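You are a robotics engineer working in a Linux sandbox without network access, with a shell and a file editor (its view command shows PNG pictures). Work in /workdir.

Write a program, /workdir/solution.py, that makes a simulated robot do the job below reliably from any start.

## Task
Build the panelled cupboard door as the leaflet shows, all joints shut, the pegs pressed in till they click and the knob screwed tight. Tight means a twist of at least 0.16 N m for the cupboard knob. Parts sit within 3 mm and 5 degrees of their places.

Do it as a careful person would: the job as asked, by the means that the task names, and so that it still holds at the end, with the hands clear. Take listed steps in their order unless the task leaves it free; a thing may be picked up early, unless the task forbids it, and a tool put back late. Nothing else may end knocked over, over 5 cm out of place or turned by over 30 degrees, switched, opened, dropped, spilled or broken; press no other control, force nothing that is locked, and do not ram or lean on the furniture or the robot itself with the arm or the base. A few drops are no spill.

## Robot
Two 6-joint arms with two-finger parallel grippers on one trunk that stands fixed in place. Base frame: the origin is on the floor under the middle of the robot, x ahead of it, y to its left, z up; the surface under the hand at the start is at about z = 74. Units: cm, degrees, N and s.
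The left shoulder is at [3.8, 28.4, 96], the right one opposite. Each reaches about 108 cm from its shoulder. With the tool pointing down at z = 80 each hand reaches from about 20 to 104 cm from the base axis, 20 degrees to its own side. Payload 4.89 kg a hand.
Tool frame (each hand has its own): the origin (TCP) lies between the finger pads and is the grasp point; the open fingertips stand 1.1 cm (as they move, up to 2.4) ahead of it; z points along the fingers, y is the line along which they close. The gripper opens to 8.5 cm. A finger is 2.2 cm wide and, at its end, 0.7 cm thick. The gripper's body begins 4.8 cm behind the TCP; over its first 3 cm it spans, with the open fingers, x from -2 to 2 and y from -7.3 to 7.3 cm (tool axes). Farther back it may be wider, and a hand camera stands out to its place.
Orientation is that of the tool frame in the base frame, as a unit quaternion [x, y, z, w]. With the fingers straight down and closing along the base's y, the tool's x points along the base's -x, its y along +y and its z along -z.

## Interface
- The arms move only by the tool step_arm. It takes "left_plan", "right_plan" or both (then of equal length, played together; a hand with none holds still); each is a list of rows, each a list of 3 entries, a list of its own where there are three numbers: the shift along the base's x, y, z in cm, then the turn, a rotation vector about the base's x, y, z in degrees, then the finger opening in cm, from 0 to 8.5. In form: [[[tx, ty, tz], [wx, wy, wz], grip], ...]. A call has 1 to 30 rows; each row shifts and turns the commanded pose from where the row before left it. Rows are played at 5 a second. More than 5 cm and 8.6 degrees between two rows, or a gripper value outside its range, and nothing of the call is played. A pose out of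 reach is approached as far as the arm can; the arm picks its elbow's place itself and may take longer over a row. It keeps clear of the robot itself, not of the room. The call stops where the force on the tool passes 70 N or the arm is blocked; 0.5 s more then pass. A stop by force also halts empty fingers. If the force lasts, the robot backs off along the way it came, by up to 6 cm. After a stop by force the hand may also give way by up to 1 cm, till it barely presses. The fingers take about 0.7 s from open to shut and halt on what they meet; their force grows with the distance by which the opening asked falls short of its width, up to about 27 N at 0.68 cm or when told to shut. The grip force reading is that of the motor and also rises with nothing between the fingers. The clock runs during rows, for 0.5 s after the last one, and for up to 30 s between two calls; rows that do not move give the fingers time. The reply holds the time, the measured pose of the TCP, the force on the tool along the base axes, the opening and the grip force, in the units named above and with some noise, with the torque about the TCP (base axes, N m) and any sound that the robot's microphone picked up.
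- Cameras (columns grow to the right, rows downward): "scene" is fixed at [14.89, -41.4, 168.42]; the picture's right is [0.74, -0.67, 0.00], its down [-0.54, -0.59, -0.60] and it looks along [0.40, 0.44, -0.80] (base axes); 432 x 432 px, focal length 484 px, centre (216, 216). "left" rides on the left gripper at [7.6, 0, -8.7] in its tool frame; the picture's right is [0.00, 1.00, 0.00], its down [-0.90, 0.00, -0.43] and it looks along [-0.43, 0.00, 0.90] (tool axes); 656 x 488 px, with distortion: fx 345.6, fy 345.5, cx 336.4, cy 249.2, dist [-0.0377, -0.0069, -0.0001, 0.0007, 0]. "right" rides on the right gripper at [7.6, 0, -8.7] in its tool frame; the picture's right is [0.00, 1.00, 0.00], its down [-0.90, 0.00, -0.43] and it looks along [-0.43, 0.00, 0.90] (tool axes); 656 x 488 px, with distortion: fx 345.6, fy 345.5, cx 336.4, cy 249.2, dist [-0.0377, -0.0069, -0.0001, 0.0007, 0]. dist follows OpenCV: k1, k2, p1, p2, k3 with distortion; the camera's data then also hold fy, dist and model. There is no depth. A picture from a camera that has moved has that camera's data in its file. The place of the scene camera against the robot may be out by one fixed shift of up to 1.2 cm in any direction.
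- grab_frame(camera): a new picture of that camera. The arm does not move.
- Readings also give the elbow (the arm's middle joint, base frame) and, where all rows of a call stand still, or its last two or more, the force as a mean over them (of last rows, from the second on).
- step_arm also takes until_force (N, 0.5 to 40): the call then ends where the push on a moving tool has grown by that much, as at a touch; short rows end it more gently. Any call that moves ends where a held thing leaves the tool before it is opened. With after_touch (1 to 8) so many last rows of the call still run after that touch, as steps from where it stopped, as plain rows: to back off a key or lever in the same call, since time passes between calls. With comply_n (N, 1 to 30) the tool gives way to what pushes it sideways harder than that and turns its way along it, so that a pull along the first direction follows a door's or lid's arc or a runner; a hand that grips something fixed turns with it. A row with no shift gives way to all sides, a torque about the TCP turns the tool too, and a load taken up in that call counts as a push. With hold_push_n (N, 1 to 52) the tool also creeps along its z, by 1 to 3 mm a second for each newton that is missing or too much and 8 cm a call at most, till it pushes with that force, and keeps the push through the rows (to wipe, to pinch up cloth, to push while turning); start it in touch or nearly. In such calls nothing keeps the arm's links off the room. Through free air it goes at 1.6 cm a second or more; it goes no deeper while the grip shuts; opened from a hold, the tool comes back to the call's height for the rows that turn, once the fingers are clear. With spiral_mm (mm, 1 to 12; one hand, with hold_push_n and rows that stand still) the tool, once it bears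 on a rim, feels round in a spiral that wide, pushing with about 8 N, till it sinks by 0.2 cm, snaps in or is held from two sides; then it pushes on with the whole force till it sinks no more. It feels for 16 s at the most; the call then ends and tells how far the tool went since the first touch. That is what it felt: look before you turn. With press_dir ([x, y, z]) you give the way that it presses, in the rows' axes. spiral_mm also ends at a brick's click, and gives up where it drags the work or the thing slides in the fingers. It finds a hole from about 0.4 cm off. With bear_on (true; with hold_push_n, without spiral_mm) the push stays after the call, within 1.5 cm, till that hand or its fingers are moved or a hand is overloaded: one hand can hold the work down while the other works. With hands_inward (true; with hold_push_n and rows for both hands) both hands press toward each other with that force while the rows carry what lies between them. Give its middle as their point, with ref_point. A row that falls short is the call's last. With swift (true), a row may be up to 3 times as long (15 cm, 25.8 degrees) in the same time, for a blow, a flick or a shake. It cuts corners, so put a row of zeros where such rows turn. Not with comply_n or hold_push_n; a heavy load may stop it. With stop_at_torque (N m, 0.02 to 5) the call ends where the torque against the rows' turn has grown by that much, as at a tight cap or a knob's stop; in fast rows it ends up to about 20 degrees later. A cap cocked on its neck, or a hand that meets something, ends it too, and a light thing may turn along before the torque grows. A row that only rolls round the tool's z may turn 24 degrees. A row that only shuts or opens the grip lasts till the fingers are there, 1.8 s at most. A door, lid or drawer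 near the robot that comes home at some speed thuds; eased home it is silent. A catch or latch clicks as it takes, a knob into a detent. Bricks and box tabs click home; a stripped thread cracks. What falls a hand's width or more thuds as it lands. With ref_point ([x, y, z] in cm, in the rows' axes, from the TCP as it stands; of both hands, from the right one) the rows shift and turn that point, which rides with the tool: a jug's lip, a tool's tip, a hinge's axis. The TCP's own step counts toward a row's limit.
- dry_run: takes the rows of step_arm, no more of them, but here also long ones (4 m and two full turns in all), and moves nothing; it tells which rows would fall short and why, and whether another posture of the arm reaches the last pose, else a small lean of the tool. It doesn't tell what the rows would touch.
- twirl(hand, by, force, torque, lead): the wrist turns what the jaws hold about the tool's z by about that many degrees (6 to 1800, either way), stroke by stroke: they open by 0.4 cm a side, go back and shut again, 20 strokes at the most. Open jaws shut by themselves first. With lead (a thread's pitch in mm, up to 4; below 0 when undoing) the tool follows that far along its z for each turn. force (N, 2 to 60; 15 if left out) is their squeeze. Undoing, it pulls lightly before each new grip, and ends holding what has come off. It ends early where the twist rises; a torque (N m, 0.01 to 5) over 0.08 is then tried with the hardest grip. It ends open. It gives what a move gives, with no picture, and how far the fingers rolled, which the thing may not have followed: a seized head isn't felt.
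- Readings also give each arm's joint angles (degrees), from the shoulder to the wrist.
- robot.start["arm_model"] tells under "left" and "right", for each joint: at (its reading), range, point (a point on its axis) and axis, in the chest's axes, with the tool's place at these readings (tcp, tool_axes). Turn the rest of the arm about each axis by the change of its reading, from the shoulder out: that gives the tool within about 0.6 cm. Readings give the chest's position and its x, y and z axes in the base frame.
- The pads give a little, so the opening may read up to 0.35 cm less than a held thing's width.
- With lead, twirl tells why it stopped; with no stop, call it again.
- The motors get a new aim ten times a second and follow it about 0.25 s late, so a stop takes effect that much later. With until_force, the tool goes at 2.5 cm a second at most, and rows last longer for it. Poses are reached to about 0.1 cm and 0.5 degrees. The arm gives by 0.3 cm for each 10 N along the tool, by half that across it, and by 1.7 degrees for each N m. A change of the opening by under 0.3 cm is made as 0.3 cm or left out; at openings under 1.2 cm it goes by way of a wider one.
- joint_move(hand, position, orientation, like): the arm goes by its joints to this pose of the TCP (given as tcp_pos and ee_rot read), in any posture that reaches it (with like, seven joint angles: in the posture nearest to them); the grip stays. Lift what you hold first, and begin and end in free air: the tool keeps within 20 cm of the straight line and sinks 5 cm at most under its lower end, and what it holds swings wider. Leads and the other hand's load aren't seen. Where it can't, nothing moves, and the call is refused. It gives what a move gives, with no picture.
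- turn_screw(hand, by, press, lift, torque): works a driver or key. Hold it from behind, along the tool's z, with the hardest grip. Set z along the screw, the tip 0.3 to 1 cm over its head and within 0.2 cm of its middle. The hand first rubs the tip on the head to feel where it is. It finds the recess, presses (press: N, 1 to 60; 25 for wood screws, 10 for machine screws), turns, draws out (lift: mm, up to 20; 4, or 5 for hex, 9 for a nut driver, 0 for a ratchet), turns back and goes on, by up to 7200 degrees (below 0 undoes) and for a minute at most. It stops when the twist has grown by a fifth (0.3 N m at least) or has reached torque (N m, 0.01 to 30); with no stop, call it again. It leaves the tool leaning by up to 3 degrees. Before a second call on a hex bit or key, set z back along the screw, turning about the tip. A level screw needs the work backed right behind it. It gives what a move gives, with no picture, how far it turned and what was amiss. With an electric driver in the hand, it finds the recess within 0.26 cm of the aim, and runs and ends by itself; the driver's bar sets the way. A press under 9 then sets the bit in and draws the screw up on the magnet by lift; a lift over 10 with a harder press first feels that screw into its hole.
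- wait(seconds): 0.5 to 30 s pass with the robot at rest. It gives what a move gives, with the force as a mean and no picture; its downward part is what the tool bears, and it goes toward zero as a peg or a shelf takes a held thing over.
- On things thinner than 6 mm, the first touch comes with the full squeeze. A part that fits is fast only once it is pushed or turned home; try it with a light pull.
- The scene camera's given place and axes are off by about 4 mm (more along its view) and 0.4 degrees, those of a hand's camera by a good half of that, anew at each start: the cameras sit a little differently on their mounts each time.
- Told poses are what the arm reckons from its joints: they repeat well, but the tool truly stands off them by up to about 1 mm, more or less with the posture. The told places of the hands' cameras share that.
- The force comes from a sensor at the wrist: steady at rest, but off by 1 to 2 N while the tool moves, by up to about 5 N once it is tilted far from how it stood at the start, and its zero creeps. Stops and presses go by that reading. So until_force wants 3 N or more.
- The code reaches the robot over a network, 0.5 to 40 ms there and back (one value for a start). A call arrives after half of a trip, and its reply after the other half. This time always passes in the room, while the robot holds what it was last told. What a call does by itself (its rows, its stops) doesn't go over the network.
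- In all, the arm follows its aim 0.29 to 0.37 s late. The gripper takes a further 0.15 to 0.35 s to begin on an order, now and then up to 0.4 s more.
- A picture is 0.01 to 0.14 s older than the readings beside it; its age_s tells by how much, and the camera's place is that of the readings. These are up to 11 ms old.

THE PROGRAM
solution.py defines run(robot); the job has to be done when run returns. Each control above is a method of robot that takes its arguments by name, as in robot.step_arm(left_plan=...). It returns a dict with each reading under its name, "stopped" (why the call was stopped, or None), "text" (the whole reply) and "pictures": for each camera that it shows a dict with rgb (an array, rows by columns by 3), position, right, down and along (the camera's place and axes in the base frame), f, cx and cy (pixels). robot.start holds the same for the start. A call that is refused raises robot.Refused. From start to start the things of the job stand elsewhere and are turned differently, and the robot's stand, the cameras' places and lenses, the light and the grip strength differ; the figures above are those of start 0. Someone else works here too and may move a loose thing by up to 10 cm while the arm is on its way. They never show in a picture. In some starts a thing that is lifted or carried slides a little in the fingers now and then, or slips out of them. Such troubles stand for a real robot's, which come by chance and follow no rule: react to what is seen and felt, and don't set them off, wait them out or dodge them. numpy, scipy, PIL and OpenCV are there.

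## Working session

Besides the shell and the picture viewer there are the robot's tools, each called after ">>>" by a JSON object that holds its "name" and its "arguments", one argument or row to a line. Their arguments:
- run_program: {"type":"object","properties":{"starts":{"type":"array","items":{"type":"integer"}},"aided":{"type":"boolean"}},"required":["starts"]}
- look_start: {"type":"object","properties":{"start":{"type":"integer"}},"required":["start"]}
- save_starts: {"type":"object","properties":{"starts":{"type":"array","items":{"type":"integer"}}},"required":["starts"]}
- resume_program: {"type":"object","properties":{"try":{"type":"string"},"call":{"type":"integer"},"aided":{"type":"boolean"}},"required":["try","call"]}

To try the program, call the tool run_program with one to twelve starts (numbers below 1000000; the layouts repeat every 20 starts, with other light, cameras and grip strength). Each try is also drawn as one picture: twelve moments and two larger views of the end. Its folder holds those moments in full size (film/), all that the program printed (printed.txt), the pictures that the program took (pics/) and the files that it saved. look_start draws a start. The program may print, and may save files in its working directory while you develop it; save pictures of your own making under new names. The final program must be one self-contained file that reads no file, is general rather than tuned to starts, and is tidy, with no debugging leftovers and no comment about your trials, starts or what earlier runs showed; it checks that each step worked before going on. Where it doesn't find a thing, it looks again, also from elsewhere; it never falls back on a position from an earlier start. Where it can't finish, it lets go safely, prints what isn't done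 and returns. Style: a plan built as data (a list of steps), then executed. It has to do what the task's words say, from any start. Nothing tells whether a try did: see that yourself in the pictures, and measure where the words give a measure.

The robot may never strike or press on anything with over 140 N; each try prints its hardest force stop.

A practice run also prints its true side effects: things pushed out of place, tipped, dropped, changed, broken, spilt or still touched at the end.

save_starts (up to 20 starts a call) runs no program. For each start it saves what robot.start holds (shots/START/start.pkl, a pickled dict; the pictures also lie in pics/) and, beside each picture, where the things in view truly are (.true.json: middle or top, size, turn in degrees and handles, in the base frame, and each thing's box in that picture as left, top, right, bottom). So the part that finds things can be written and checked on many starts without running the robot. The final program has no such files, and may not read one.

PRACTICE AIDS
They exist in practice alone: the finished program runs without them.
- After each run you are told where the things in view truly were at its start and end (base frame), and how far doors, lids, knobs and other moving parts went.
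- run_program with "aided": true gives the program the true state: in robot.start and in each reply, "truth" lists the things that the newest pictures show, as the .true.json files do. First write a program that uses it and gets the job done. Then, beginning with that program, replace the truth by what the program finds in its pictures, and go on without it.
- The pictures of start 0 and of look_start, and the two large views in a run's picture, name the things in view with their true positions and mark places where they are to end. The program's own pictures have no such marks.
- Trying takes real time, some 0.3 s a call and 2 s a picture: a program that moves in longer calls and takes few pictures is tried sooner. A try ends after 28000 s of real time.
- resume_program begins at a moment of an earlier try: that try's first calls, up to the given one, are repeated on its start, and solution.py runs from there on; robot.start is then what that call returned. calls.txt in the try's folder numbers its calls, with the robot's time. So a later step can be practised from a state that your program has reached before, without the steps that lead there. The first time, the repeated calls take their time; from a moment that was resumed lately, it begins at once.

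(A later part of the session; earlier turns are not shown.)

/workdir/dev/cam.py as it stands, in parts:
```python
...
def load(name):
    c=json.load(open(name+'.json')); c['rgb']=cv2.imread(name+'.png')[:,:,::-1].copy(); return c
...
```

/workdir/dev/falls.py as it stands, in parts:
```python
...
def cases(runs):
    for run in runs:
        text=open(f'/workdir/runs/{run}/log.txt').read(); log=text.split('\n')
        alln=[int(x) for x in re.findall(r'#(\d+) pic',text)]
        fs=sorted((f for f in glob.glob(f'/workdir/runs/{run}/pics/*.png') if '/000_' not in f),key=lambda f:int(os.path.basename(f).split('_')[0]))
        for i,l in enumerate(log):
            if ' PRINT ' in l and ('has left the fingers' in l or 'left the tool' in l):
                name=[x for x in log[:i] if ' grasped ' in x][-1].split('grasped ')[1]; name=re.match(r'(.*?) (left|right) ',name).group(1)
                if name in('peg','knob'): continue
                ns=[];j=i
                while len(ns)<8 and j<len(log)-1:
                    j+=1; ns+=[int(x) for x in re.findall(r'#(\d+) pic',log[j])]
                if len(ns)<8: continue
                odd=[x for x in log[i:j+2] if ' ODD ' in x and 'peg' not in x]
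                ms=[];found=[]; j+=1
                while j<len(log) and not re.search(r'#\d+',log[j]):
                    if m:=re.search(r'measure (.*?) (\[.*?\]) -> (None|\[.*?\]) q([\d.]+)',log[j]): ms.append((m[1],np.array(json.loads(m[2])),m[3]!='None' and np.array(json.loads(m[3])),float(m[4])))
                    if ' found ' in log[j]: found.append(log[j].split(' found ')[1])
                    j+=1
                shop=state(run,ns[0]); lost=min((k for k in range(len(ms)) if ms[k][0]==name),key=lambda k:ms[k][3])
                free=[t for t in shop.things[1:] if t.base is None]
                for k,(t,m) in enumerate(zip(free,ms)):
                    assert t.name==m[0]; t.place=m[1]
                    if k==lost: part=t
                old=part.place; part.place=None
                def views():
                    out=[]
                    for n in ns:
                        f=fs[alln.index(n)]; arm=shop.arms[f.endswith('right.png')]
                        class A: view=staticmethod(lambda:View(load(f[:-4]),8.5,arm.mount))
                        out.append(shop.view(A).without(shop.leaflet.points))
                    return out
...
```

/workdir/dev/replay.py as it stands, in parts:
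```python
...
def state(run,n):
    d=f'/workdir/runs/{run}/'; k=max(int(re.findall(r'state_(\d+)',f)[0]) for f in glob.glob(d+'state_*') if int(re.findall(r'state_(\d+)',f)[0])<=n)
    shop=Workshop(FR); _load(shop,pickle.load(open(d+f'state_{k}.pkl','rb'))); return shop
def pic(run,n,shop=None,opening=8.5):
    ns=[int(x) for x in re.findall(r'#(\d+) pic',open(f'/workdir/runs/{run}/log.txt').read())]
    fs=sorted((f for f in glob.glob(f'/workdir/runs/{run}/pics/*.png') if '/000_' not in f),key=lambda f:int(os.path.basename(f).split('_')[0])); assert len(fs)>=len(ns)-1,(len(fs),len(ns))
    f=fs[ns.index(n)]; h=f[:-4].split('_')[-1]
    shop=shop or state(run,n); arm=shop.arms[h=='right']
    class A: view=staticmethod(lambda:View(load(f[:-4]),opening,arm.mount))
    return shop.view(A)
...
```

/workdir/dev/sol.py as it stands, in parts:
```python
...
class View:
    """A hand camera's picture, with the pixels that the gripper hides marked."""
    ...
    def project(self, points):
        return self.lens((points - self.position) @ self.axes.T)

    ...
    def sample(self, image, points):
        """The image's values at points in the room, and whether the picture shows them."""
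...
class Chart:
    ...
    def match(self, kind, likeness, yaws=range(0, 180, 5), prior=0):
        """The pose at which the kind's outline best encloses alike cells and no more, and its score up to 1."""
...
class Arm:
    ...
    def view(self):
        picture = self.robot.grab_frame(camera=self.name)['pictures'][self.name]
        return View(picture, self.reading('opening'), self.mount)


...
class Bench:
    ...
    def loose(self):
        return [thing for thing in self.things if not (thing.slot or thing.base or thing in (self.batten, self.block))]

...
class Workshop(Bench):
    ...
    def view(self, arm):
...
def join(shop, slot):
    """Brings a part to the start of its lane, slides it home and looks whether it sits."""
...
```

>>> {"name": "run_program", "arguments": {
  "starts": [60,61,62,63,64,65,66,67,68,69,70,71],
  "aided": true
}}

```text
start 60: the program ran to its end; ended at 1216 s after 635 calls; force stops 0; side effects: none; picture: runs/041_start60/film.png
truly, at the start (base frame, cm): hinge stile middle [66.2, 3.6, 75.3], turned -44.0 degrees; knob stile middle [77.8, -35.7, 75.9], turned 172.0 degrees; end rail middle [53.2, 44.4, 75.3], turned -160.0 degrees; dark middle rail middle [68.7, 46.3, 75.3], turned 14.0 degrees; end rail middle [60.1, 26.5, 75.3], turned 104.0 degrees; raised panel middle [82.0, 42.6, 75.3], turned -178.0 degrees; raised panel middle [57.3, -20.9, 75.3], turned -111.0 degrees; joint peg middle [71.5, -14.1, 76.9], turned -99.0 degrees; joint peg middle [70.9, -17.7, 76.9], turned -99.0 degrees; joint peg middle [70.3, -21.2, 76.9], turned -99.0 degrees; joint peg middle [75.0, -14.7, 76.9], turned -99.0 degrees; joint peg middle [74.5, -18.3, 76.9], turned -99.0 degrees; joint peg middle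 [73.9, -21.8, 76.9], turned -99.0 degrees; cupboard knob middle [91.9, -24.3, 75.6], turned -133.0 degrees; joint peg block middle [72.7, -18.0, 75.0], turned -99.0 degrees
truly, at the end (base frame, cm): hinge stile middle [79.5, 7.6, 75.3], turned -90.0 degrees; knob stile middle [63.1, 7.6, 75.9], turned 90.0 degrees; end rail middle [71.3, -4.9, 75.3], turned -90.0 degrees; dark middle rail middle [71.3, 7.6, 75.3], turned -90.0 degrees; end rail middle [71.3, 20.1, 75.3], turned 90.0 degrees; raised panel middle [71.4, 1.4, 75.3], turned 90.0 degrees; raised panel middle [71.4, 13.7, 75.3], turned -90.0 degrees; joint peg middle [71.5, -14.1, 76.9], turned -99.0 degrees; joint peg middle [70.5, -17.9, 76.9], turned -87.0 degrees; joint peg middle [70.0, -21.3, 77.0], turned -102.0 degrees; joint peg middle [75.0, -14.7, 76.9], turned -99.0 degrees; joint peg middle [74.5, -18.3, 76.9], turned -99.0 degrees; joint peg middle [73.9, -21.8, 76.9], turned -99.0 degrees; cupboard knob middle [91.9, -24.3, 75.6], turned -133.0 degrees
hinge stile: the hinge stile has left the fingers
hinge stile: the fingers shut to 0.0 cm, which is not the hinge stile
left rail: the end rail has left the fingers
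right rail: the end rail has left the fingers
middle rail: the dark rail has left the fingers
left panel: the panel has left the fingers
right panel: the panel has left the fingers
knob stile: the knob stile has left the fingers
The door is built.

start 61: the program ran to its end; ended at 906 s after 500 calls; force stops 0; side effects: none; picture: runs/041_start61/film.png
truly, at the start (base frame, cm): hinge stile middle [82.0, 13.3, 75.3], turned -97.0 degrees; knob stile middle [84.2, -28.6, 75.9], turned 9.0 degrees; end rail middle [63.7, 32.1, 75.3], turned -135.0 degrees; dark middle rail middle [60.4, 52.5, 75.3], turned 171.0 degrees; end rail middle [77.8, 56.7, 75.3], turned -128.0 degrees; raised panel middle [80.8, 40.8, 75.3], turned 175.0 degrees; raised panel middle [66.5, 13.9, 75.3], turned 52.0 degrees; joint peg middle [64.3, -3.8, 76.9], turned -68.0 degrees; joint peg middle [65.7, -7.1, 76.9], turned -68.0 degrees; joint peg middle [67.1, -10.4, 76.9], turned -68.0 degrees; joint peg middle [67.7, -2.4, 76.9], turned -68.0 degrees; joint peg middle [69.0, -5.7, 76.9], turned -68.0 degrees; joint peg middle [70.4, -9.1, 76.9], turned -68.0 degrees; cupboard knob middle [62.1, -22.6, 75.6], turned 146.0 degrees; joint peg block middle [67.4, -6.4, 75.0], turned -68.0 degrees
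truly, at the end (base frame, cm): hinge stile middle [84.5, 17.0, 75.3], turned -90.0 degrees; knob stile middle [84.2, -28.6, 75.9], turned 9.0 degrees; end rail middle [76.2, 29.2, 75.3], turned 92.0 degrees; dark middle rail middle [76.3, 16.9, 75.3], turned 91.0 degrees; end rail middle [76.3, 4.3, 75.3], turned -89.0 degrees; raised panel middle [60.3, 23.3, 75.3], turned 89.0 degrees; raised panel middle [74.0, -19.4, 75.3], turned 105.0 degrees; joint peg middle [64.3, -3.8, 76.9], turned -68.0 degrees; joint peg middle [65.7, -7.2, 76.9], turned -68.0 degrees; joint peg middle [67.2, -10.1, 76.9], turned -55.0 degrees; joint peg middle [67.7, -2.4, 76.9], turned -68.0 degrees; joint peg middle [69.0, -5.8, 76.9], turned -68.0 degrees; joint peg middle [70.4, -9.1, 76.9], turned -68.0 degrees; cupboard knob middle [62.1, -22.6, 75.6], turned 146.0 degrees
left rail: the end rail has left the fingers
right rail: the panel has left the fingers
middle rail: the dark rail has left the fingers
left panel: the panel has left the fingers
left panel: no grip slides the panel home
left panel: no grip slides the panel home
left panel: no grip slides the panel home
left panel: no grip slides the panel home
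left panel: no grip slides the panel home
Not done: left panel, right panel, knob stile, joints shut

start 62: the program ran to its end; ended at 980 s after 520 calls; force stops 0; side effects: none; picture: runs/041_start62/film.png
truly, at the start (base frame, cm): hinge stile middle [68.0, -0.1, 75.3], turned -91.0 degrees; knob stile middle [57.0, -43.2, 75.9], turned -178.0 degrees; end rail middle [53.5, 2.8, 75.3], turned 144.0 degrees; dark middle rail middle [46.0, 22.6, 75.3], turned 33.0 degrees; end rail middle [48.7, 43.6, 75.3], turned -104.0 degrees; raised panel middle [80.0, 38.8, 75.3], turned -68.0 degrees; raised panel middle [49.2, -24.0, 75.3], turned -81.0 degrees; joint peg middle [69.0, -22.3, 76.9], turned -113.0 degrees; joint peg middle [67.5, -25.6, 76.9], turned -113.0 degrees; joint peg middle [66.1, -28.9, 76.9], turned -113.0 degrees; joint peg middle [72.3, -23.7, 76.9], turned -113.0 degrees; joint peg middle [70.9, -27.0, 76.9], turned -113.0 degrees; joint peg middle [69.4, -30.3, 76.9], turned -113.0 degrees; cupboard knob middle [46.2, -9.6, 75.6], turned 9.0 degrees; door leaflet middle [84.6, 3.1, 87.3], turned -90.0 degrees; joint peg block middle [69.2, -26.3, 75.0], turned -113.0 degrees
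truly, at the end (base frame, cm): hinge stile middle [69.5, -0.1, 75.3], turned -90.0 degrees; knob stile middle [53.1, -0.1, 75.9], turned 90.0 degrees; end rail middle [61.3, 12.4, 75.3], turned 90.0 degrees; dark middle rail middle [61.3, -0.1, 75.3], turned 90.0 degrees; end rail middle [61.3, -12.7, 75.3], turned -90.0 degrees; raised panel middle [61.4, -6.4, 75.3], turned -90.0 degrees; raised panel middle [61.4, 6.2, 75.3], turned -90.0 degrees; joint peg middle [69.4, -22.1, 76.9], turned -114.0 degrees; joint peg middle [67.9, -25.4, 76.9], turned -114.0 degrees; joint peg middle [66.4, -28.6, 76.9], turned -115.0 degrees; joint peg middle [72.3, -23.6, 76.9], turned -118.0 degrees; joint peg middle [71.2, -26.9, 76.9], turned -114.0 degrees; joint peg middle [69.7, -30.1, 76.9], turned -114.0 degrees; cupboard knob middle [60.7, -24.0, 75.6], turned -21.0 degrees; joint peg block middle [69.5, -26.1, 75.0], turned -114.0 degrees
left rail: the end rail has left the fingers
right rail: the end rail has left the fingers
middle rail: the dark rail has left the fingers
left panel: the panel has left the fingers
right panel: the panel has left the fingers
knob stile: the knob stile has left the fingers
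The door is built.

start 63: the program ran to its end; ended at 928 s after 506 calls; force stops 0; side effects: none; picture: runs/041_start63/film.png
truly, at the start (base frame, cm): hinge stile middle [77.5, 1.4, 75.3], turned -91.0 degrees; knob stile middle [72.1, -40.8, 75.9], turned 178.0 degrees; end rail middle [57.6, 21.6, 75.3], turned -116.0 degrees; dark middle rail middle [64.7, 36.9, 75.3], turned -100.0 degrees; end rail middle [63.5, 3.8, 75.3], turned 139.0 degrees; raised panel middle [74.4, 23.8, 75.3], turned 90.0 degrees; raised panel middle [64.3, -16.3, 75.3], turned -175.0 degrees; joint peg middle [76.2, -25.1, 76.9], turned -88.0 degrees; joint peg middle [76.3, -28.7, 76.9], turned -88.0 degrees; joint peg middle [76.5, -32.3, 76.9], turned -88.0 degrees; joint peg middle [79.8, -25.0, 76.9], turned -88.0 degrees; joint peg middle [79.9, -28.6, 76.9], turned -88.0 degrees; joint peg middle [80.1, -32.2, 76.9], turned -88.0 degrees; cupboard knob middle [50.8, -26.6, 75.6], turned -130.0 degrees; joint peg block middle [78.1, -28.7, 75.0], turned -88.0 degrees; door leaflet middle [93.9, -3.0, 87.3], turned -90.0 degrees
truly, at the end (base frame, cm): hinge stile middle [79.5, 1.4, 75.3], turned -90.0 degrees; knob stile middle [72.1, -40.8, 75.9], turned 178.0 degrees; end rail middle [71.3, -11.1, 75.3], turned -90.0 degrees; dark middle rail middle [71.3, 1.4, 75.3], turned -90.0 degrees; end rail middle [71.2, 13.5, 75.3], turned 93.0 degrees; raised panel middle [55.4, 7.7, 75.3], turned 90.0 degrees; raised panel middle [64.4, -24.2, 75.3], turned -176.0 degrees; joint peg middle [76.2, -25.1, 76.9], turned -88.0 degrees; joint peg middle [76.3, -28.7, 76.9], turned -88.0 degrees; joint peg middle [79.8, -25.0, 76.9], turned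 -88.0 degrees; joint peg middle [79.9, -28.6, 76.9], turned -88.0 degrees; joint peg middle [80.1, -32.2, 76.9], turned -88.0 degrees; cupboard knob middle [50.8, -26.6, 75.6], turned -130.0 degrees
right camera: the views of the right camera do not agree
left rail: the end rail has left the fingers
right rail: the end rail has left the fingers
middle rail: the dark rail has left the fingers
left panel: the panel has left the fingers
left panel: no grip slides the panel home
left panel: no grip slides the panel home
left panel: no grip slides the panel home
left panel: no grip slides the panel home
left panel: no grip slides the panel home
Not done: left panel, right panel, knob stile, joints shut

start 64: the program ran to its end; ended at 1129 s after 634 calls; force stops 0; side effects: none; picture: runs/041_start64/film.png
truly, at the start (base frame, cm): hinge stile middle [77.8, 9.7, 75.3], turned -91.0 degrees; knob stile middle [71.5, -27.9, 75.9], turned 10.0 degrees; end rail middle [62.5, 15.1, 75.3], turned 71.0 degrees; dark middle rail middle [70.4, 30.6, 75.3], turned 4.0 degrees; end rail middle [59.8, 53.5, 75.3], turned -122.0 degrees; raised panel middle [82.0, 47.5, 75.3], turned -97.0 degrees; raised panel middle [64.4, -1.9, 75.3], turned 78.0 degrees; joint peg middle [68.6, -12.4, 76.9], turned -86.0 degrees; joint peg middle [68.9, -16.0, 76.9], turned -86.0 degrees; joint peg middle [69.2, -19.5, 76.9], turned -86.0 degrees; joint peg middle [72.2, -12.1, 76.9], turned -86.0 degrees; joint peg middle [72.5, -15.7, 76.9], turned -86.0 degrees; joint peg middle [72.7, -19.3, 76.9], turned -86.0 degrees; cupboard knob middle [53.6, -17.3, 75.6], turned 33.0 degrees; joint peg block middle [70.7, -15.8, 75.0], turned -86.0 degrees
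truly, at the end (base frame, cm): hinge stile middle [79.5, 9.8, 75.3], turned -90.0 degrees; knob stile middle [63.1, 9.8, 75.9], turned 90.0 degrees; end rail middle [71.3, 22.3, 75.3], turned 90.0 degrees; dark middle rail middle [71.3, 9.8, 75.3], turned 90.0 degrees; end rail middle [71.3, -2.7, 75.3], turned -90.0 degrees; raised panel middle [71.4, 3.6, 75.3], turned -90.0 degrees; raised panel middle [71.4, 16.0, 75.3], turned 90.0 degrees; joint peg middle [68.6, -12.4, 76.9], turned -86.0 degrees; joint peg middle [68.9, -16.0, 76.9], turned -86.0 degrees; joint peg middle [69.2, -19.5, 76.9], turned -86.0 degrees; joint peg middle [72.2, -12.1, 76.9], turned -86.0 degrees; joint peg middle [72.5, -15.7, 76.9], turned -86.0 degrees; joint peg middle [72.7, -19.3, 76.9], turned -86.0 degrees; cupboard knob middle [53.6, -17.3, 75.6], turned 33.0 degrees
left rail: the end rail is not seen where it lay
left rail: the end rail has left the fingers
right rail: the panel has left the fingers
middle rail: the dark rail has left the fingers
left panel: the panel has left the fingers
right panel: the panel has left the fingers
knob stile: the knob stile has left the fingers
The door is built.

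start 65: the program ran to its end; ended at 1105 s after 596 calls; force stops 0; side effects: none; picture: runs/041_start65/film.png
truly, at the start (base frame, cm): hinge stile middle [69.4, -3.0, 75.3], turned -90.0 degrees; knob stile middle [62.3, -44.6, 75.9], turned -174.0 degrees; end rail middle [50.8, 10.2, 75.3], turned 52.0 degrees; dark middle rail middle [55.9, 30.0, 75.3], turned -89.0 degrees; end rail middle [49.7, 38.8, 75.3], turned 74.0 degrees; raised panel middle [54.9, -8.6, 75.3], turned 57.0 degrees; raised panel middle [47.0, -27.6, 75.3], turned 166.0 degrees; joint peg middle [57.3, -29.4, 76.9], turned -55.0 degrees; joint peg middle [59.4, -32.3, 76.9], turned -55.0 degrees; joint peg middle [61.4, -35.3, 76.9], turned -55.0 degrees; joint peg middle [60.3, -27.3, 76.9], turned -55.0 degrees; joint peg middle [62.4, -30.3, 76.9], turned -55.0 degrees; joint peg middle [64.4, -33.2, 76.9], turned -55.0 degrees; cupboard knob middle [75.6, -28.5, 75.6], turned -130.0 degrees; joint peg block middle [60.9, -31.3, 75.0], turned -55.0 degrees; door leaflet middle [83.9, -3.0, 87.3], turned -90.0 degrees
truly, at the end (base frame, cm): hinge stile middle [69.5, -3.6, 75.3], turned -90.0 degrees; knob stile middle [53.1, -3.6, 75.9], turned 90.0 degrees; end rail middle [61.3, 8.9, 75.3], turned 90.0 degrees; dark middle rail middle [61.3, -3.6, 75.3], turned -90.0 degrees; end rail middle [61.3, -16.1, 75.3], turned -90.0 degrees; raised panel middle [61.4, -9.6, 75.3], turned 90.0 degrees; raised panel middle [61.4, 2.6, 75.3], turned 90.0 degrees; joint peg middle [57.4, -29.3, 76.9], turned -55.0 degrees; joint peg middle [59.4, -32.3, 76.9], turned -55.0 degrees; joint peg middle [61.6, -34.7, 76.9], turned -42.0 degrees; joint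 peg middle [60.3, -27.2, 76.9], turned -55.0 degrees; joint peg middle [62.4, -30.2, 76.9], turned -55.0 degrees; joint peg middle [64.4, -33.2, 76.9], turned -55.0 degrees; cupboard knob middle [75.6, -28.5, 75.6], turned -130.0 degrees; joint peg block middle [60.9, -31.2, 75.0], turned -55.0 degrees
hinge stile: the panel has left the fingers
right rail: the end rail has left the fingers
middle rail: the dark rail has left the fingers
left panel: the panel has left the fingers
right panel: the panel has left the fingers
knob stile: the knob stile has left the fingers
knob stile: the fingers met something on their way down to the end rail
The door is built.

start 66: the program ran to its end; ended at 925 s after 513 calls; force stops 0; side effects: none; picture: runs/041_start66/film.png
truly, at the start (base frame, cm): hinge stile middle [78.4, 8.8, 75.3], turned -92.0 degrees; knob stile middle [70.0, -26.2, 75.9], turned -176.0 degrees; end rail middle [63.0, 24.7, 75.3], turned 171.0 degrees; dark middle rail middle [54.0, 28.8, 75.3], turned -176.0 degrees; end rail middle [58.5, 53.5, 75.3], turned -62.0 degrees; raised panel middle [83.8, 45.9, 75.3], turned 49.0 degrees; raised panel middle [56.7, -1.2, 75.3], turned 149.0 degrees; joint peg middle [73.4, -11.2, 76.9], turned -92.0 degrees; joint peg middle [73.3, -14.8, 76.9], turned -92.0 degrees; joint peg middle [73.2, -18.4, 76.9], turned -92.0 degrees; joint peg middle [77.0, -11.3, 76.9], turned -92.0 degrees; joint peg middle [76.9, -14.9, 76.9], turned -92.0 degrees; joint peg middle [76.8, -18.5, 76.9], turned -92.0 degrees; cupboard knob middle [64.5, 12.5, 75.6], turned -179.0 degrees; joint peg block middle [75.1, -14.9, 75.0], turned -92.0 degrees; door leaflet middle [94.3, 13.3, 87.3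], turned -88.0 degrees
truly, at the end (base frame, cm): hinge stile middle [79.5, 8.9, 75.3], turned -90.0 degrees; knob stile middle [63.1, 8.9, 75.9], turned 90.0 degrees; end rail middle [71.3, 21.4, 75.3], turned 90.0 degrees; dark middle rail middle [71.3, 8.9, 75.3], turned -90.0 degrees; end rail middle [71.3, -3.6, 75.3], turned -90.0 degrees; raised panel middle [71.3, 2.8, 75.3], turned 89.0 degrees; raised panel middle [71.4, 15.0, 75.3], turned 90.0 degrees; joint peg middle [73.4, -11.2, 76.9], turned -92.0 degrees; joint peg middle [73.3, -14.8, 76.9], turned -92.0 degrees; joint peg middle [73.2, -18.4, 76.9], turned -92.0 degrees; joint peg middle [77.0, -11.3, 76.9], turned -92.0 degrees; joint peg middle [76.9, -14.9, 76.9], turned -92.0 degrees; joint peg middle [76.8, -18.5, 76.9], turned -92.0 degrees; cupboard knob middle [65.1, 32.6, 75.6], turned -165.0 degrees
right rail: the panel has left the fingers
middle rail: the dark rail has left the fingers
left panel: the panel has left the fingers
right panel: the panel has left the fingers
knob stile: the knob stile has left the fingers
The door is built.

start 67: the program ran to its end; ended at 1241 s after 636 calls; force stops 0; side effects: none; picture: runs/041_start67/film.png
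truly, at the start (base frame, cm): hinge stile middle [82.1, 4.9, 75.3], turned -91.0 degrees; knob stile middle [71.3, -42.8, 75.9], turned -176.0 degrees; end rail middle [73.9, 36.5, 75.3], turned -83.0 degrees; dark middle rail middle [65.9, 26.6, 75.3], turned 68.0 degrees; end rail middle [67.3, 9.1, 75.3], turned 51.0 degrees; raised panel middle [93.9, 40.4, 75.3], turned 175.0 degrees; raised panel middle [66.0, -27.9, 75.3], turned -15.0 degrees; joint peg middle [79.3, -16.3, 76.9], turned -84.0 degrees; joint peg middle [79.7, -19.9, 76.9], turned -84.0 degrees; joint peg middle [80.1, -23.5, 76.9], turned -84.0 degrees; joint peg middle [82.9, -15.9, 76.9], turned -84.0 degrees; joint peg middle [83.3, -19.5, 76.9], turned -84.0 degrees; joint peg middle [83.6, -23.1, 76.9], turned -84.0 degrees; cupboard knob middle [71.2, -2.4, 75.6], turned 166.0 degrees; joint peg block middle [81.5, -19.7, 75.0], turned -84.0 degrees; door leaflet middle [99.6, 3.2, 87.3], turned -89.0 degrees
truly, at the end (base frame, cm): hinge stile middle [84.5, 4.8, 75.3], turned -90.0 degrees; knob stile middle [61.8, -12.4, 76.2], turned 110.0 degrees; end rail middle [76.3, -7.7, 75.3], turned -90.0 degrees; dark middle rail middle [76.3, 4.9, 75.3], turned 90.0 degrees; end rail middle [76.3, 17.2, 75.3], turned 90.0 degrees; raised panel middle [76.4, -1.5, 75.3], turned 90.0 degrees; raised panel middle [76.4, 11.1, 75.3], turned -90.0 degrees; joint peg middle [79.3, -16.3, 76.9], turned -84.0 degrees; joint peg middle [79.7, -19.9, 76.9], turned -84.0 degrees; cupboard knob middle [72.6, -18.0, 75.6], turned 166.0 degrees
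left rail: the end rail has left the fingers
right rail: the end rail has left the fingers
middle rail: the dark rail has left the fingers
left panel: the panel has left the fingers
right panel: the panel has left the fingers
knob stile: the knob stile has left the fingers
knob stile: the fingers shut to 2.72 cm, which is not the knob stile
knob stile: the fingers shut to 2.69 cm, which is not the knob stile
knob stile: the fingers shut to 2.72 cm, which is not the knob stile
knob stile: the fingers shut to 2.72 cm, which is not the knob stile
knob stile: the fingers shut to 2.72 cm, which is not the knob stile
Not done: knob stile, joints shut

start 68: the program ran to its end; ended at 1271 s after 681 calls; force stops 0; side effects: none; picture: runs/041_start68/film.png
truly, at the start (base frame, cm): hinge stile middle [58.6, 3.3, 75.3], turned -178.0 degrees; knob stile middle [59.6, -42.1, 75.9], turned 175.0 degrees; end rail middle [55.0, 17.5, 75.3], turned -143.0 degrees; dark middle rail middle [55.1, 30.6, 75.3], turned 85.0 degrees; end rail middle [58.9, 45.9, 75.3], turned 116.0 degrees; raised panel middle [82.2, 35.0, 75.3], turned -45.0 degrees; raised panel middle [54.0, -28.7, 75.3], turned 88.0 degrees; joint peg middle [71.9, -22.4, 76.9], turned -115.0 degrees; joint peg middle [70.4, -25.7, 76.9], turned -115.0 degrees; joint peg middle [68.9, -29.0, 76.9], turned -115.0 degrees; joint peg middle [75.1, -23.9, 76.9], turned -115.0 degrees; joint peg middle [73.6, -27.2, 76.9], turned -115.0 degrees; joint peg middle [72.2, -30.5, 76.9], turned -115.0 degrees; cupboard knob middle [49.8, -11.0, 75.6], turned -148.0 degrees; joint peg block middle [72.0, -26.5, 75.0], turned -115.0 degrees; door leaflet middle [88.9, 2.0, 87.3], turned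 -90.0 degrees
truly, at the end (base frame, cm): hinge stile middle [74.5, 2.4, 75.3], turned -90.0 degrees; knob stile middle [58.1, 2.5, 75.9], turned 90.0 degrees; dark middle rail middle [66.3, 2.5, 75.3], turned 90.0 degrees; end rail middle [66.3, -10.1, 75.3], turned -90.0 degrees; raised panel middle [66.4, -3.7, 75.3], turned -90.0 degrees; raised panel middle [66.4, 8.7, 75.3], turned 90.0 degrees; joint peg middle [71.9, -22.4, 76.9], turned -115.0 degrees; joint peg middle [70.4, -25.7, 76.9], turned -115.0 degrees; joint peg middle [68.9, -29.0, 76.9], turned -115.0 degrees; joint peg middle [75.1, -23.9, 76.9], turned -115.0 degrees; cupboard knob middle [49.3, -21.0, 75.6], turned -147.0 degrees; joint peg block middle [72.0, -26.5, 75.0], turned -115.0 degrees
hinge stile: the hinge stile has left the fingers
hinge stile: the fingers met something on their way down to the hinge stile
right rail: stopped in row 4 (left hand): the held thing left the tool; the commanded pose is now the measured one
right rail: the end rail has left the fingers
middle rail: the dark rail has left the fingers
middle rail: stopped in row 4 (left hand): the held thing left the tool; the commanded pose is now the measured one
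left panel: the panel has left the fingers
right panel: the panel has left the fingers
right panel: stopped in row 4 (left hand): the held thing left the tool; the commanded pose is now the measured one
knob stile: the knob stile has left the fingers
The door is built.

start 69: the program ran to its end; ended at 1432 s after 788 calls; force stops 0; side effects: none; picture: runs/041_start69/film.png
truly, at the start (base frame, cm): hinge stile middle [83.9, 6.4, 75.3], turned -90.0 degrees; knob stile middle [82.5, -35.0, 75.9], turned -166.0 degrees; end rail middle [64.8, 16.0, 75.3], turned 95.0 degrees; dark middle rail middle [67.4, 26.9, 75.3], turned 101.0 degrees; end rail middle [64.1, 36.5, 75.3], turned -92.0 degrees; raised panel middle [83.2, 40.5, 75.3], turned -56.0 degrees; raised panel middle [63.0, -7.1, 75.3], turned 74.0 degrees; joint peg middle [75.3, -13.3, 76.9], turned -91.0 degrees; joint peg middle [75.2, -16.9, 76.9], turned -91.0 degrees; joint peg middle [75.2, -20.5, 76.9], turned -91.0 degrees; joint peg middle [78.9, -13.4, 76.9], turned -91.0 degrees; joint peg middle [78.8, -17.0, 76.9], turned -91.0 degrees; joint peg middle [78.8, -20.6, 76.9], turned -91.0 degrees; cupboard knob middle [74.4, -4.3, 75.6], turned 1.0 degrees; joint peg block middle [77.0, -17.0, 75.0], turned -91.0 degrees
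truly, at the end (base frame, cm): hinge stile middle [84.5, 6.8, 75.3], turned -90.0 degrees; knob stile middle [68.1, 6.8, 75.9], turned 90.0 degrees; end rail middle [76.3, 19.3, 75.3], turned 90.0 degrees; dark middle rail middle [76.3, 6.8, 75.3], turned 90.0 degrees; end rail middle [76.3, -5.7, 75.3], turned -90.0 degrees; raised panel middle [76.4, 0.5, 75.3], turned -90.0 degrees; raised panel middle [76.4, 12.9, 75.3], turned 90.0 degrees; joint peg middle [75.3, -13.3, 76.9], turned -91.0 degrees; joint peg middle [75.6, -17.3, 76.9], turned -103.0 degrees; joint peg middle [75.2, -20.5, 76.9], turned -91.0 degrees; joint peg middle [78.9, -13.4, 76.9], turned -91.0 degrees; joint peg middle [78.5, -17.3, 76.9], turned -101.0 degrees; joint peg middle [79.1, -20.9, 76.9], turned -82.0 degrees; cupboard knob middle [75.6, -27.9, 75.6], turned -14.0 degrees
left rail: the fingers shut to 0.0 cm, which is not the end rail
left rail: the end rail has left the fingers
right rail: the panel has left the fingers
right rail: stopped in row 4 (right hand): the held thing left the tool; the commanded pose is now the measured one
middle rail: stopped in row 4 (left hand): the held thing left the tool; the commanded pose is now the measured one
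middle rail: the dark rail has left the fingers
left panel: the panel has left the fingers
left panel: stopped in row 4 (left hand): the held thing left the tool; the commanded pose is now the measured one
left panel: no grip slides the panel home
right panel: the panel has left the fingers
right panel: stopped in row 9 (left hand): the held thing left the tool; the commanded pose is now the measured one
knob stile: the knob stile has left the fingers
The door is built.

start 70: the program ran to its end; ended at 1091 s after 613 calls; force stops 0; side effects: none; picture: runs/041_start70/film.png
truly, at the start (base frame, cm): hinge stile middle [61.1, 10.3, 75.3], turned 176.0 degrees; knob stile middle [67.1, -36.4, 75.9], turned -176.0 degrees; end rail middle [55.9, 20.5, 75.3], turned 89.0 degrees; dark middle rail middle [59.4, 47.2, 75.3], turned 92.0 degrees; end rail middle [62.2, 35.6, 75.3], turned -126.0 degrees; raised panel middle [84.8, 32.6, 75.3], turned 43.0 degrees; raised panel middle [67.1, -3.8, 75.3], turned -17.0 degrees; joint peg middle [64.3, -21.7, 76.9], turned -100.0 degrees; joint peg middle [63.7, -25.2, 76.9], turned -100.0 degrees; joint peg middle [63.1, -28.8, 76.9], turned -100.0 degrees; joint peg middle [67.9, -22.3, 76.9], turned -100.0 degrees; joint peg middle [67.2, -25.9, 76.9], turned -100.0 degrees; joint peg middle [66.6, -29.4, 76.9], turned -100.0 degrees; cupboard knob middle [53.2, -22.9, 75.6], turned -11.0 degrees; joint peg block middle [65.5, -25.6, 75.0], turned -100.0 degrees; door leaflet middle [89.0, 0.6, 87.3], turned -93.0 degrees
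truly, at the end (base frame, cm): hinge stile middle [74.2, 13.2, 76.8], turned -90.0 degrees; knob stile middle [67.1, -36.4, 75.9], turned -176.0 degrees; end rail middle [66.0, 25.7, 78.0], turned 90.0 degrees; dark middle rail middle [65.9, 12.8, 76.6], turned -87.0 degrees; end rail middle [65.8, 1.2, 75.6], turned -93.0 degrees; raised panel middle [62.9, 29.1, 75.3], turned 90.0 degrees; raised panel middle [66.0, 19.1, 77.3], turned 91.0 degrees; joint peg middle [64.3, -21.7, 76.9], turned -100.0 degrees; joint peg middle [63.7, -25.2, 76.9], turned -100.0 degrees; joint peg middle [63.1, -28.8, 76.9], turned -100.0 degrees; joint peg middle [67.9, -22.3, 76.9], turned -100.0 degrees; joint peg middle [67.2, -25.9, 76.9], turned -100.0 degrees; joint peg middle [66.6, -29.4, 76.9], turned -100.0 degrees; cupboard knob middle [53.2, -22.9, 75.6], turned -11.0 degrees; joint peg block middle [65.5, -25.6, 75.0], turned -100.0 degrees
hinge stile: the panel has left the fingers
left rail: the end rail has left the fingers
right rail: the end rail has left the fingers
middle rail: the dark rail has left the fingers
left panel: the panel has left the fingers
right panel: the panel has left the fingers
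right panel: stopped in row 4 (left hand): the held thing left the tool; the commanded pose is now the measured one
right panel: the panel is not found
left rail: the panel has left the fingers
left rail: the end rail is not found
left rail: the end rail is not found
left rail: the fingers shut to 0.0 cm, which is not the panel
Not done: left rail, left panel, right panel, knob stile, joints shut

start 71: the program ran to its end; ended at 1115 s after 590 calls; force stops 0; side effects: none; picture: runs/041_start71/film.png
truly, at the start (base frame, cm): hinge stile middle [73.3, -8.2, 75.3], turned -94.0 degrees; knob stile middle [61.1, -47.3, 75.9], turned 176.0 degrees; end rail middle [52.6, 18.0, 75.3], turned 101.0 degrees; dark middle rail middle [51.9, 31.2, 75.3], turned -70.0 degrees; end rail middle [51.9, 4.4, 75.3], turned 56.0 degrees; raised panel middle [74.0, 24.6, 75.3], turned 49.0 degrees; raised panel middle [53.2, -36.2, 75.3], turned -86.0 degrees; joint peg middle [66.1, -32.5, 76.9], turned -84.0 degrees; joint peg middle [66.5, -36.1, 76.9], turned -84.0 degrees; joint peg middle [66.8, -39.7, 76.9], turned -84.0 degrees; joint peg middle [69.7, -32.1, 76.9], turned -84.0 degrees; joint peg middle [70.0, -35.7, 76.9], turned -84.0 degrees; joint peg middle [70.4, -39.3, 76.9], turned -84.0 degrees; cupboard knob middle [65.5, -10.3, 75.6], turned 18.0 degrees; joint peg block middle [68.3, -35.9, 75.0], turned -84.0 degrees; door leaflet middle [88.9, -8.0, 87.3], turned -90.0 degrees
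truly, at the end (base frame, cm): hinge stile middle [74.5, -8.2, 75.3], turned -90.0 degrees; knob stile middle [52.8, -26.5, 76.2], turned 114.0 degrees; end rail middle [66.3, -20.7, 75.3], turned -90.0 degrees; dark middle rail middle [66.3, -8.1, 75.3], turned -90.0 degrees; end rail middle [66.3, 4.5, 75.3], turned 89.0 degrees; raised panel middle [66.4, -14.4, 75.3], turned 90.0 degrees; raised panel middle [66.4, -1.9, 75.3], turned -90.0 degrees; joint peg middle [66.1, -32.5, 76.9], turned -84.0 degrees; joint peg middle [66.7, -35.8, 77.0], turned -86.0 degrees; joint peg middle [66.9, -39.7, 76.9], turned -84.0 degrees; joint peg middle [69.7, -32.1, 76.9], turned -84.0 degrees; joint peg middle [70.1, -35.7, 76.9], turned -84.0 degrees; cupboard knob middle [61.2, 14.8, 75.4], turned 91.0 degrees; joint peg block middle [68.3, -35.9, 75.0], turned -84.0 degrees
left rail: the fingers shut to 0.0 cm, which is not the end rail
left rail: the end rail has left the fingers
right rail: the end rail has left the fingers
middle rail: the dark rail has left the fingers
left panel: the panel has left the fingers
right panel: the panel has left the fingers
knob stile: the knob stile has left the fingers
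knob stile: the fingers shut to 2.81 cm, which is not the knob stile
knob stile: the fingers shut to 2.81 cm, which is not the knob stile
knob stile: the fingers shut to 2.81 cm, which is not the knob stile
knob stile: the fingers shut to 2.81 cm, which is not the knob stile
knob stile: the fingers shut to 2.81 cm, which is not the knob stile
Not done: knob stile, joints shut
```

```bash
cd /workdir; for s in 61 63; do echo == $s; awk '/STEP left panel/{on=1} on' runs/041_start$s/log.txt | grep -E "DROP|ODD|fallen|door |PRINT|grasped|UNSEAT|STEP" | head -14| cut -c1-170; done;  for s in 67 71; do echo == $s; awk '/STEP knob stile/{on=1} on' runs/041_start$s/log.txt | grep -E "DROP|ODD|fallen|door |PRINT|grasped|UNSEAT|STEP|found" | head -12| cut -c1-170; done; echo == 70;  awk '/STEP right panel/{on=1} on' runs/041_start70/log.txt | grep -E "DROP|ODD|fallen|door |PRINT|grasped|UNSEAT|STEP|found" | head -32| cut -c1-170; echo; grep -h -B0 "EDGE" runs/041*/log.txt | cut -c1-150
```

```text
== 61
 621.0 STEP left panel
 629.7 grasped panel left 0 0 0 1.8 1.6
 631.2 DROP panel 7 12
 636.1 PRINT left panel: the panel has left the fingers
 642.0 ODD raised panel [64.8, 32.0, 76.2] 111.0 21
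 660.0 fallen 0.67  [65.3, 31.6, 21.8, 0.8, -15.4, -6.9] middle [65.1, 32.0, 76.1]
 684.9 grasped panel left 0 0 0 1.8 1.6
 723.4 door right [-0.08, 0.31, -0.05] mr[-0.06, -0.12, 1.26] rr[-0.0, -0.25, 1.51] lr[-0.17, -0.32, 2.91]
 723.4 STEP left panel
 736.6 grasped panel left 0 0 0 1.8 1.6
 747.9 PRINT left panel: no grip slides the panel home
 770.0 fallen 0.79  [60.5, 23.4, -0.6, 0.0, 0.5, -0.4] middle [60.5, 23.4, 75.4]
 786.8 door right [-0.08, 0.3, -0.04] mr[-0.07, -0.11, 1.25] rr[-0.01, -0.25, 1.48] lr[-0.18, -0.32, 2.86]
 786.8 STEP left panel
== 63
 639.7 STEP left panel
 649.4 grasped panel left 0 0 0 1.8 1.6
 651.0 DROP panel 3 12
 656.1 PRINT left panel: the panel has left the fingers
 662.7 ODD raised panel [69.0, 18.7, 76.1] 92.0 18
 681.4 fallen 0.84  [69.0, 18.2, 1.9, 0.8, -16.0, -1.5] middle [68.9, 18.6, 76.1]
 704.6 grasped panel left 0 0 0 1.8 1.6
 743.3 door right [0.07, 0.06, -0.19] mr[-0.05, -0.04, 0.19] lr[-0.18, -0.35, 2.96] rr[-0.01, -0.03, 0.05]
 743.3 STEP left panel
 756.7 grasped panel left 0 0 0 1.8 1.6
 769.3 PRINT left panel: no grip slides the panel home
 792.3 fallen 0.94  [55.3, 7.6, 0.1, 0.2, -0.3, 0.2] middle [55.3, 7.6, 75.5]
 807.8 door right [0.08, 0.09, -0.12] mr[-0.06, -0.02, 0.13] lr[-0.18, -0.32, 2.91] rr[-0.03, -0.01, 0.0]
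 807.8 STEP left panel
== 67
 906.6 STEP knob stile
 920.8 grasped knob stile right 0 0 0 0.5 1.6
 922.3 DROP knob stile 13 20
 929.0 PRINT knob stile: the knob stile has left the fingers
 936.6 ODD knob stile [62.5, -12.2, 76.2] 110.0 90
 954.5 fallen 0.53  [62.9, -12.1, -70.4, 1.4, 3.4, -10.0] middle [62.7, -12.2, 76.7]
 991.8 PRINT knob stile: the fingers shut to 2.72 cm, which is not the knob stile
1016.2 fallen 0.56  [62.5, -12.2, -70.4, 1.5, 2.4, -6.9] middle [62.4, -12.3, 76.9]
1055.4 PRINT knob stile: the fingers shut to 2.69 cm, which is not the knob stile
1080.3 fallen 0.55  [62.4, -12.3, -70.3, 1.6, 2.2, -5.8] middle [62.2, -12.3, 76.9]
1115.6 PRINT knob stile: the fingers shut to 2.72 cm, which is not the knob stile
1140.3 fallen 0.55  [62.4, -12.2, -70.4, 1.4, 3.6, -9.4] middle [62.2, -12.3, 76.7]
== 71
 821.9 STEP knob stile
 831.9 grasped knob stile right 0 0 0 0.5 1.6
 833.3 DROP knob stile 9 17
 839.2 PRINT knob stile: the knob stile has left the fingers
 846.7 ODD knob stile [53.5, -26.3, 76.2] 114.0 90
 846.7 ODD joint peg [66.7, -35.8, 77.0] -86.0 15
 864.5 fallen 0.58  [53.1, -26.4, -65.7, 2.0, -1.0, 3.0] middle [53.2, -26.4, 77.4]
 897.8 PRINT knob stile: the fingers shut to 2.81 cm, which is not the knob stile
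 904.4 ODD knob stile [53.4, -26.3, 76.2] 114.0 90
 922.0 fallen 0.59  [53.0, -26.5, -65.8, 2.1, -1.8, 2.7] middle [53.1, -26.4, 77.5]
 951.6 PRINT knob stile: the fingers shut to 2.81 cm, which is not the knob stile
 975.7 fallen 0.57  [52.9, -26.5, -65.9, 1.9, -0.8, 2.0] middle [53.0, -26.5, 77.3]
== 70
 760.0 STEP right panel
 769.3 grasped panel left 0 0 0 1.8 1.6
 770.7 DROP panel 12 20
 777.2 PRINT right panel: the panel has left the fingers
 783.5 ODD raised panel [62.9, 11.7, 78.0] 76.0 0
 801.4 fallen 0.83  [62.7, 11.6, 165.7, 2.8, -1.7, 0.3] middle [62.7, 11.6, 78.2]
 826.4 grasped panel left 0 0 0 1.8 1.6
 827.8 PRINT right panel: stopped in row 4 (left hand): the held thing left the tool; the commanded pose is now the measured one
 833.4 ODD raised panel [62.3, 9.6, 78.0] 81.0 0
 850.9 fallen 0.33  [60.4, 10.5, 83.5, 1.4, 7.2, 5.0] middle [60.5, 10.4, 76.7]
 850.9 PRINT right panel: the panel is not found
 888.6 fallen 0.84  [62.1, 9.6, 170.4, 2.8, -0.4, 0.5] middle [62.1, 9.6, 78.1]
 909.2 grasped panel left 0 0 0 1.8 1.6
 940.3 found panel [62.72, 28.95, -0.28] err [-0.08, -0.05] -0.3 tilt 0
 940.3 found panel [66.32, 8.52, -179.37] err [-0.08, -0.08] 0.6 tilt 0
 940.3 found end rail [66.21, 14.83, 0.87] err [-0.09, 0.03] 179.9 tilt 0
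 947.9 UNSEAT panel
 947.9 UNSEAT end rail
 947.9 door right [0.1, 0.39, 0.27] mr[-0.02, -0.02, -0.06] rr[-0.0, -0.14, 0.7]
 947.9 STEP left rail
 961.8 grasped panel left 0 0 0 1.8 0.8
 963.2 DROP panel 6 15
 968.5 PRINT left rail: the panel has left the fingers
 975.0 ODD hinge stile [74.1, 14.8, 76.9] -90.0 6
 975.0 ODD end rail [65.9, 27.2, 78.1] 90.0 6
 975.0 ODD dark middle rail [65.8, 14.9, 76.8] -90.0 174
 975.0 ODD end rail [65.8, 2.4, 75.6] -90.0 175
 975.0 ODD raised panel [65.9, 21.0, 77.5] 90.0 6
 992.6 fallen 0.44  [65.8, 20.7, -0.2, 2.3, -0.2, -0.5] middle [65.8, 20.7, 77.7]
 992.6 found hinge stile [74.4, 14.78, 88.1] err [0.3, -0.02] -1.9 tilt 6
 992.6 found panel [66.39, 20.32, -0.77] err [0.49, -0.68] -0.8 tilt 6
 992.6 PRINT left rail: the end rail is not found

 509.5 fallen 0.55 EDGE [63.0, 42.8, 90.4, -0.1, -0.3, 4.6] middle [63.2, 42.8, 75.9]
--
 249.2 fallen 0.7 EDGE [64.0, 10.0, 1.0, 0.0, -2.1, -0.3] middle [64.0, 10.1, 76.0]
--
 568.5 fallen 0.63 EDGE [68.6, 28.1, 6.8, -0.0, 0.6, -0.2] middle [68.6, 28.1, 76.0]
--
 421.8 fallen 0.82 EDGE [64.1, 21.4, -2.5, 0.2, 0.6, 0.2] middle [64.1, 21.4, 76.2]
```

```bash
cd /workdir; cat > dev/t_odd2.py <<'E'
from falls import *
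tiles=[]
for run,n,shop,part,views,truth,odd in cases(['041_start67','041_start71']):
    if part.name!='knob stile': continue
    c=np.array(json.loads(re.search(r'\[.*?\]',truth).group(0))) if 'peg' not in truth else None
    c=np.array([62.5,-12.2,76.2]) if '67' in run else np.array([53.5,-26.3,76.2])
    k=0
    for v in views():
        uv=v.project(c); d=np.linalg.norm(c-v.position)
        if 30<uv[0]<630 and 30<uv[1]<460 and v.sample(v.red,c[None])[1][0] and k<4:
            r=int(18*345/d); k+=1
            im=cv2.getRectSubPix(v.rgb[:,:,::-1].astype(np.uint8),(2*r,2*r),tuple(map(float,uv))); tiles.append(cv2.resize(im,(520,520),interpolation=cv2.INTER_CUBIC))
tiles=tiles[:6]; tiles+=[tiles[0]*0]*(-len(tiles)%3)
cv2.imwrite('/workdir/view/a.png',np.vstack([np.hstack(tiles[i:i+3]) for i in range(0,len(tiles),3)]))
E
cd dev; OMP_NUM_THREADS=1 python3 t_odd2.py
```

```text
Traceback (most recent call last):
  File "/workdir/dev/t_odd2.py", line 3, in <module>
    for run,n,shop,part,views,truth,odd in cases(['041_start67','041_start71']):
                                           ~~~~~^^^^^^^^^^^^^^^^^^^^^^^^^^^^^^^
  File "/workdir/dev/falls.py", line 22, in cases
    shop=state(run,ns[0]); lost=min((k for k in range(len(ms)) if ms[k][0]==name),key=lambda k:ms[k][3])
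                                ~~~^^^^^^^^^^^^^^^^^^^^^^^^^^^^^^^^^^^^^^^^^^^^^^^^^^^^^^^^^^^^^^^^^^^^^
ValueError: min() iterable argument is empty
```

View /workdir/view/a.png

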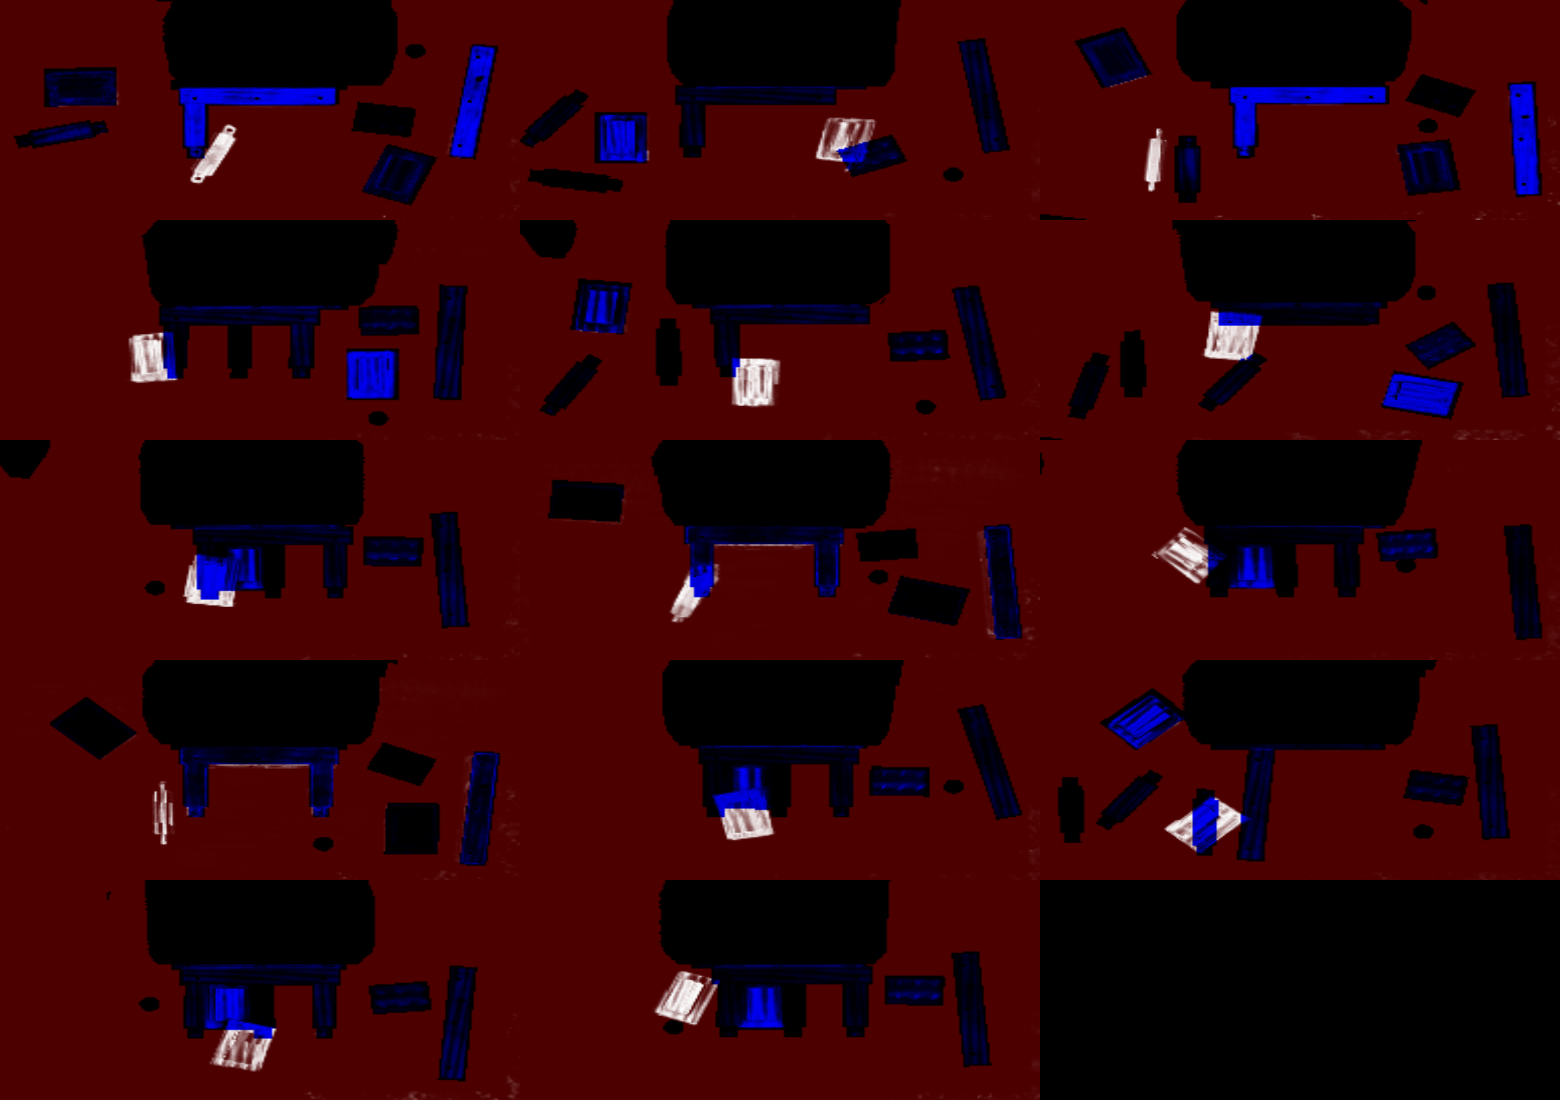

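```bash
cd /workdir; cat > dev/falls2.py <<'E'
import sys; sys.path.insert(0,'/workdir/dev')
from replay import *
def cases(runs):
    for run in runs:
        text=open(f'/workdir/runs/{run}/log.txt').read(); log=text.split('\n')
        alln=[int(x) for x in re.findall(r'#(\d+) pic',text)]
        fs=sorted((f for f in glob.glob(f'/workdir/runs/{run}/pics/*.png') if '/000_' not in f),key=lambda f:int(os.path.basename(f).split('_')[0]))
        for i,l in enumerate(log):
            if ' fallen ' not in l: continue
            ns=[int(x) for x in re.findall(r'#(\d+) pic','\n'.join(log[:i]))][-8:]
            g=max(k for k in range(i) if ' grasped ' in log[k]); name=re.match(r'(.*?) (left|right) ',log[g].split('grasped ')[1]).group(1)
            s0=max(k for k in range(i) if ' STEP ' in log[k]); n0=int(re.findall(r'#(\d+)','\n'.join(log[:s0]))[-1])
            shop=state(run,n0)
            m=[re.search(r'measure (.*?) (\[.*?\]) ->',x) for x in log[s0:i]]; m=[x for x in m if x and x[1]==name]
            at=np.array(json.loads(m[0][2])) if m else np.zeros(3)
            part=min((t for t in shop.loose() if t.name==name),key=lambda t:np.hypot(*(t.pose-at)[:2]) if t.pose is not None else 0,default=None)
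            if part is None: continue
            def views():
                out=[]
                for n in ns:
                    f=fs[alln.index(n)]; arm=shop.arms[f.endswith('right.png')]
                    class A: view=staticmethod(lambda:View(load(f[:-4]),8.5,arm.mount))
                    out.append(shop.view(A))
                return out
            odd=[x for x in log[g:i] if ' ODD ' in x and 'peg' not in x]
            yield run,ns[0],shop,part,views,odd[-1].split('ODD ')[1] if odd else '',l.split('fallen ')[1]
E
cat > dev/t_odd2.py <<'E'
from falls2 import *
tiles=[]; seen=set()
for run,n,shop,part,views,truth,got in cases(['041_start67','041_start71']):
    if part.name!='knob stile' or run in seen: continue
    seen.add(run)
    c=np.array([62.5,-12.2,76.2]) if '67' in run else np.array([53.5,-26.3,76.2])
    k=0
    for v in views():
        uv=v.project(c); d=np.linalg.norm(c-v.position)
        if 30<uv[0]<630 and 30<uv[1]<460 and v.sample(v.red,c[None])[1][0] and k<3:
            r=int(18*345/d); k+=1
            im=cv2.getRectSubPix(v.rgb[:,:,::-1].astype(np.uint8),(2*r,2*r),tuple(map(float,uv))); tiles.append(cv2.resize(im,(520,520),interpolation=cv2.INTER_CUBIC))
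tiles=tiles[:6]; tiles+=[tiles[0]*0]*(-len(tiles)%3)
cv2.imwrite('/workdir/view/a.png',np.vstack([np.hstack(tiles[i:i+3]) for i in range(0,len(tiles),3)]))
E
cd dev; OMP_NUM_THREADS=1 python3 t_odd2.py && echo ok
```

```text
ok
```

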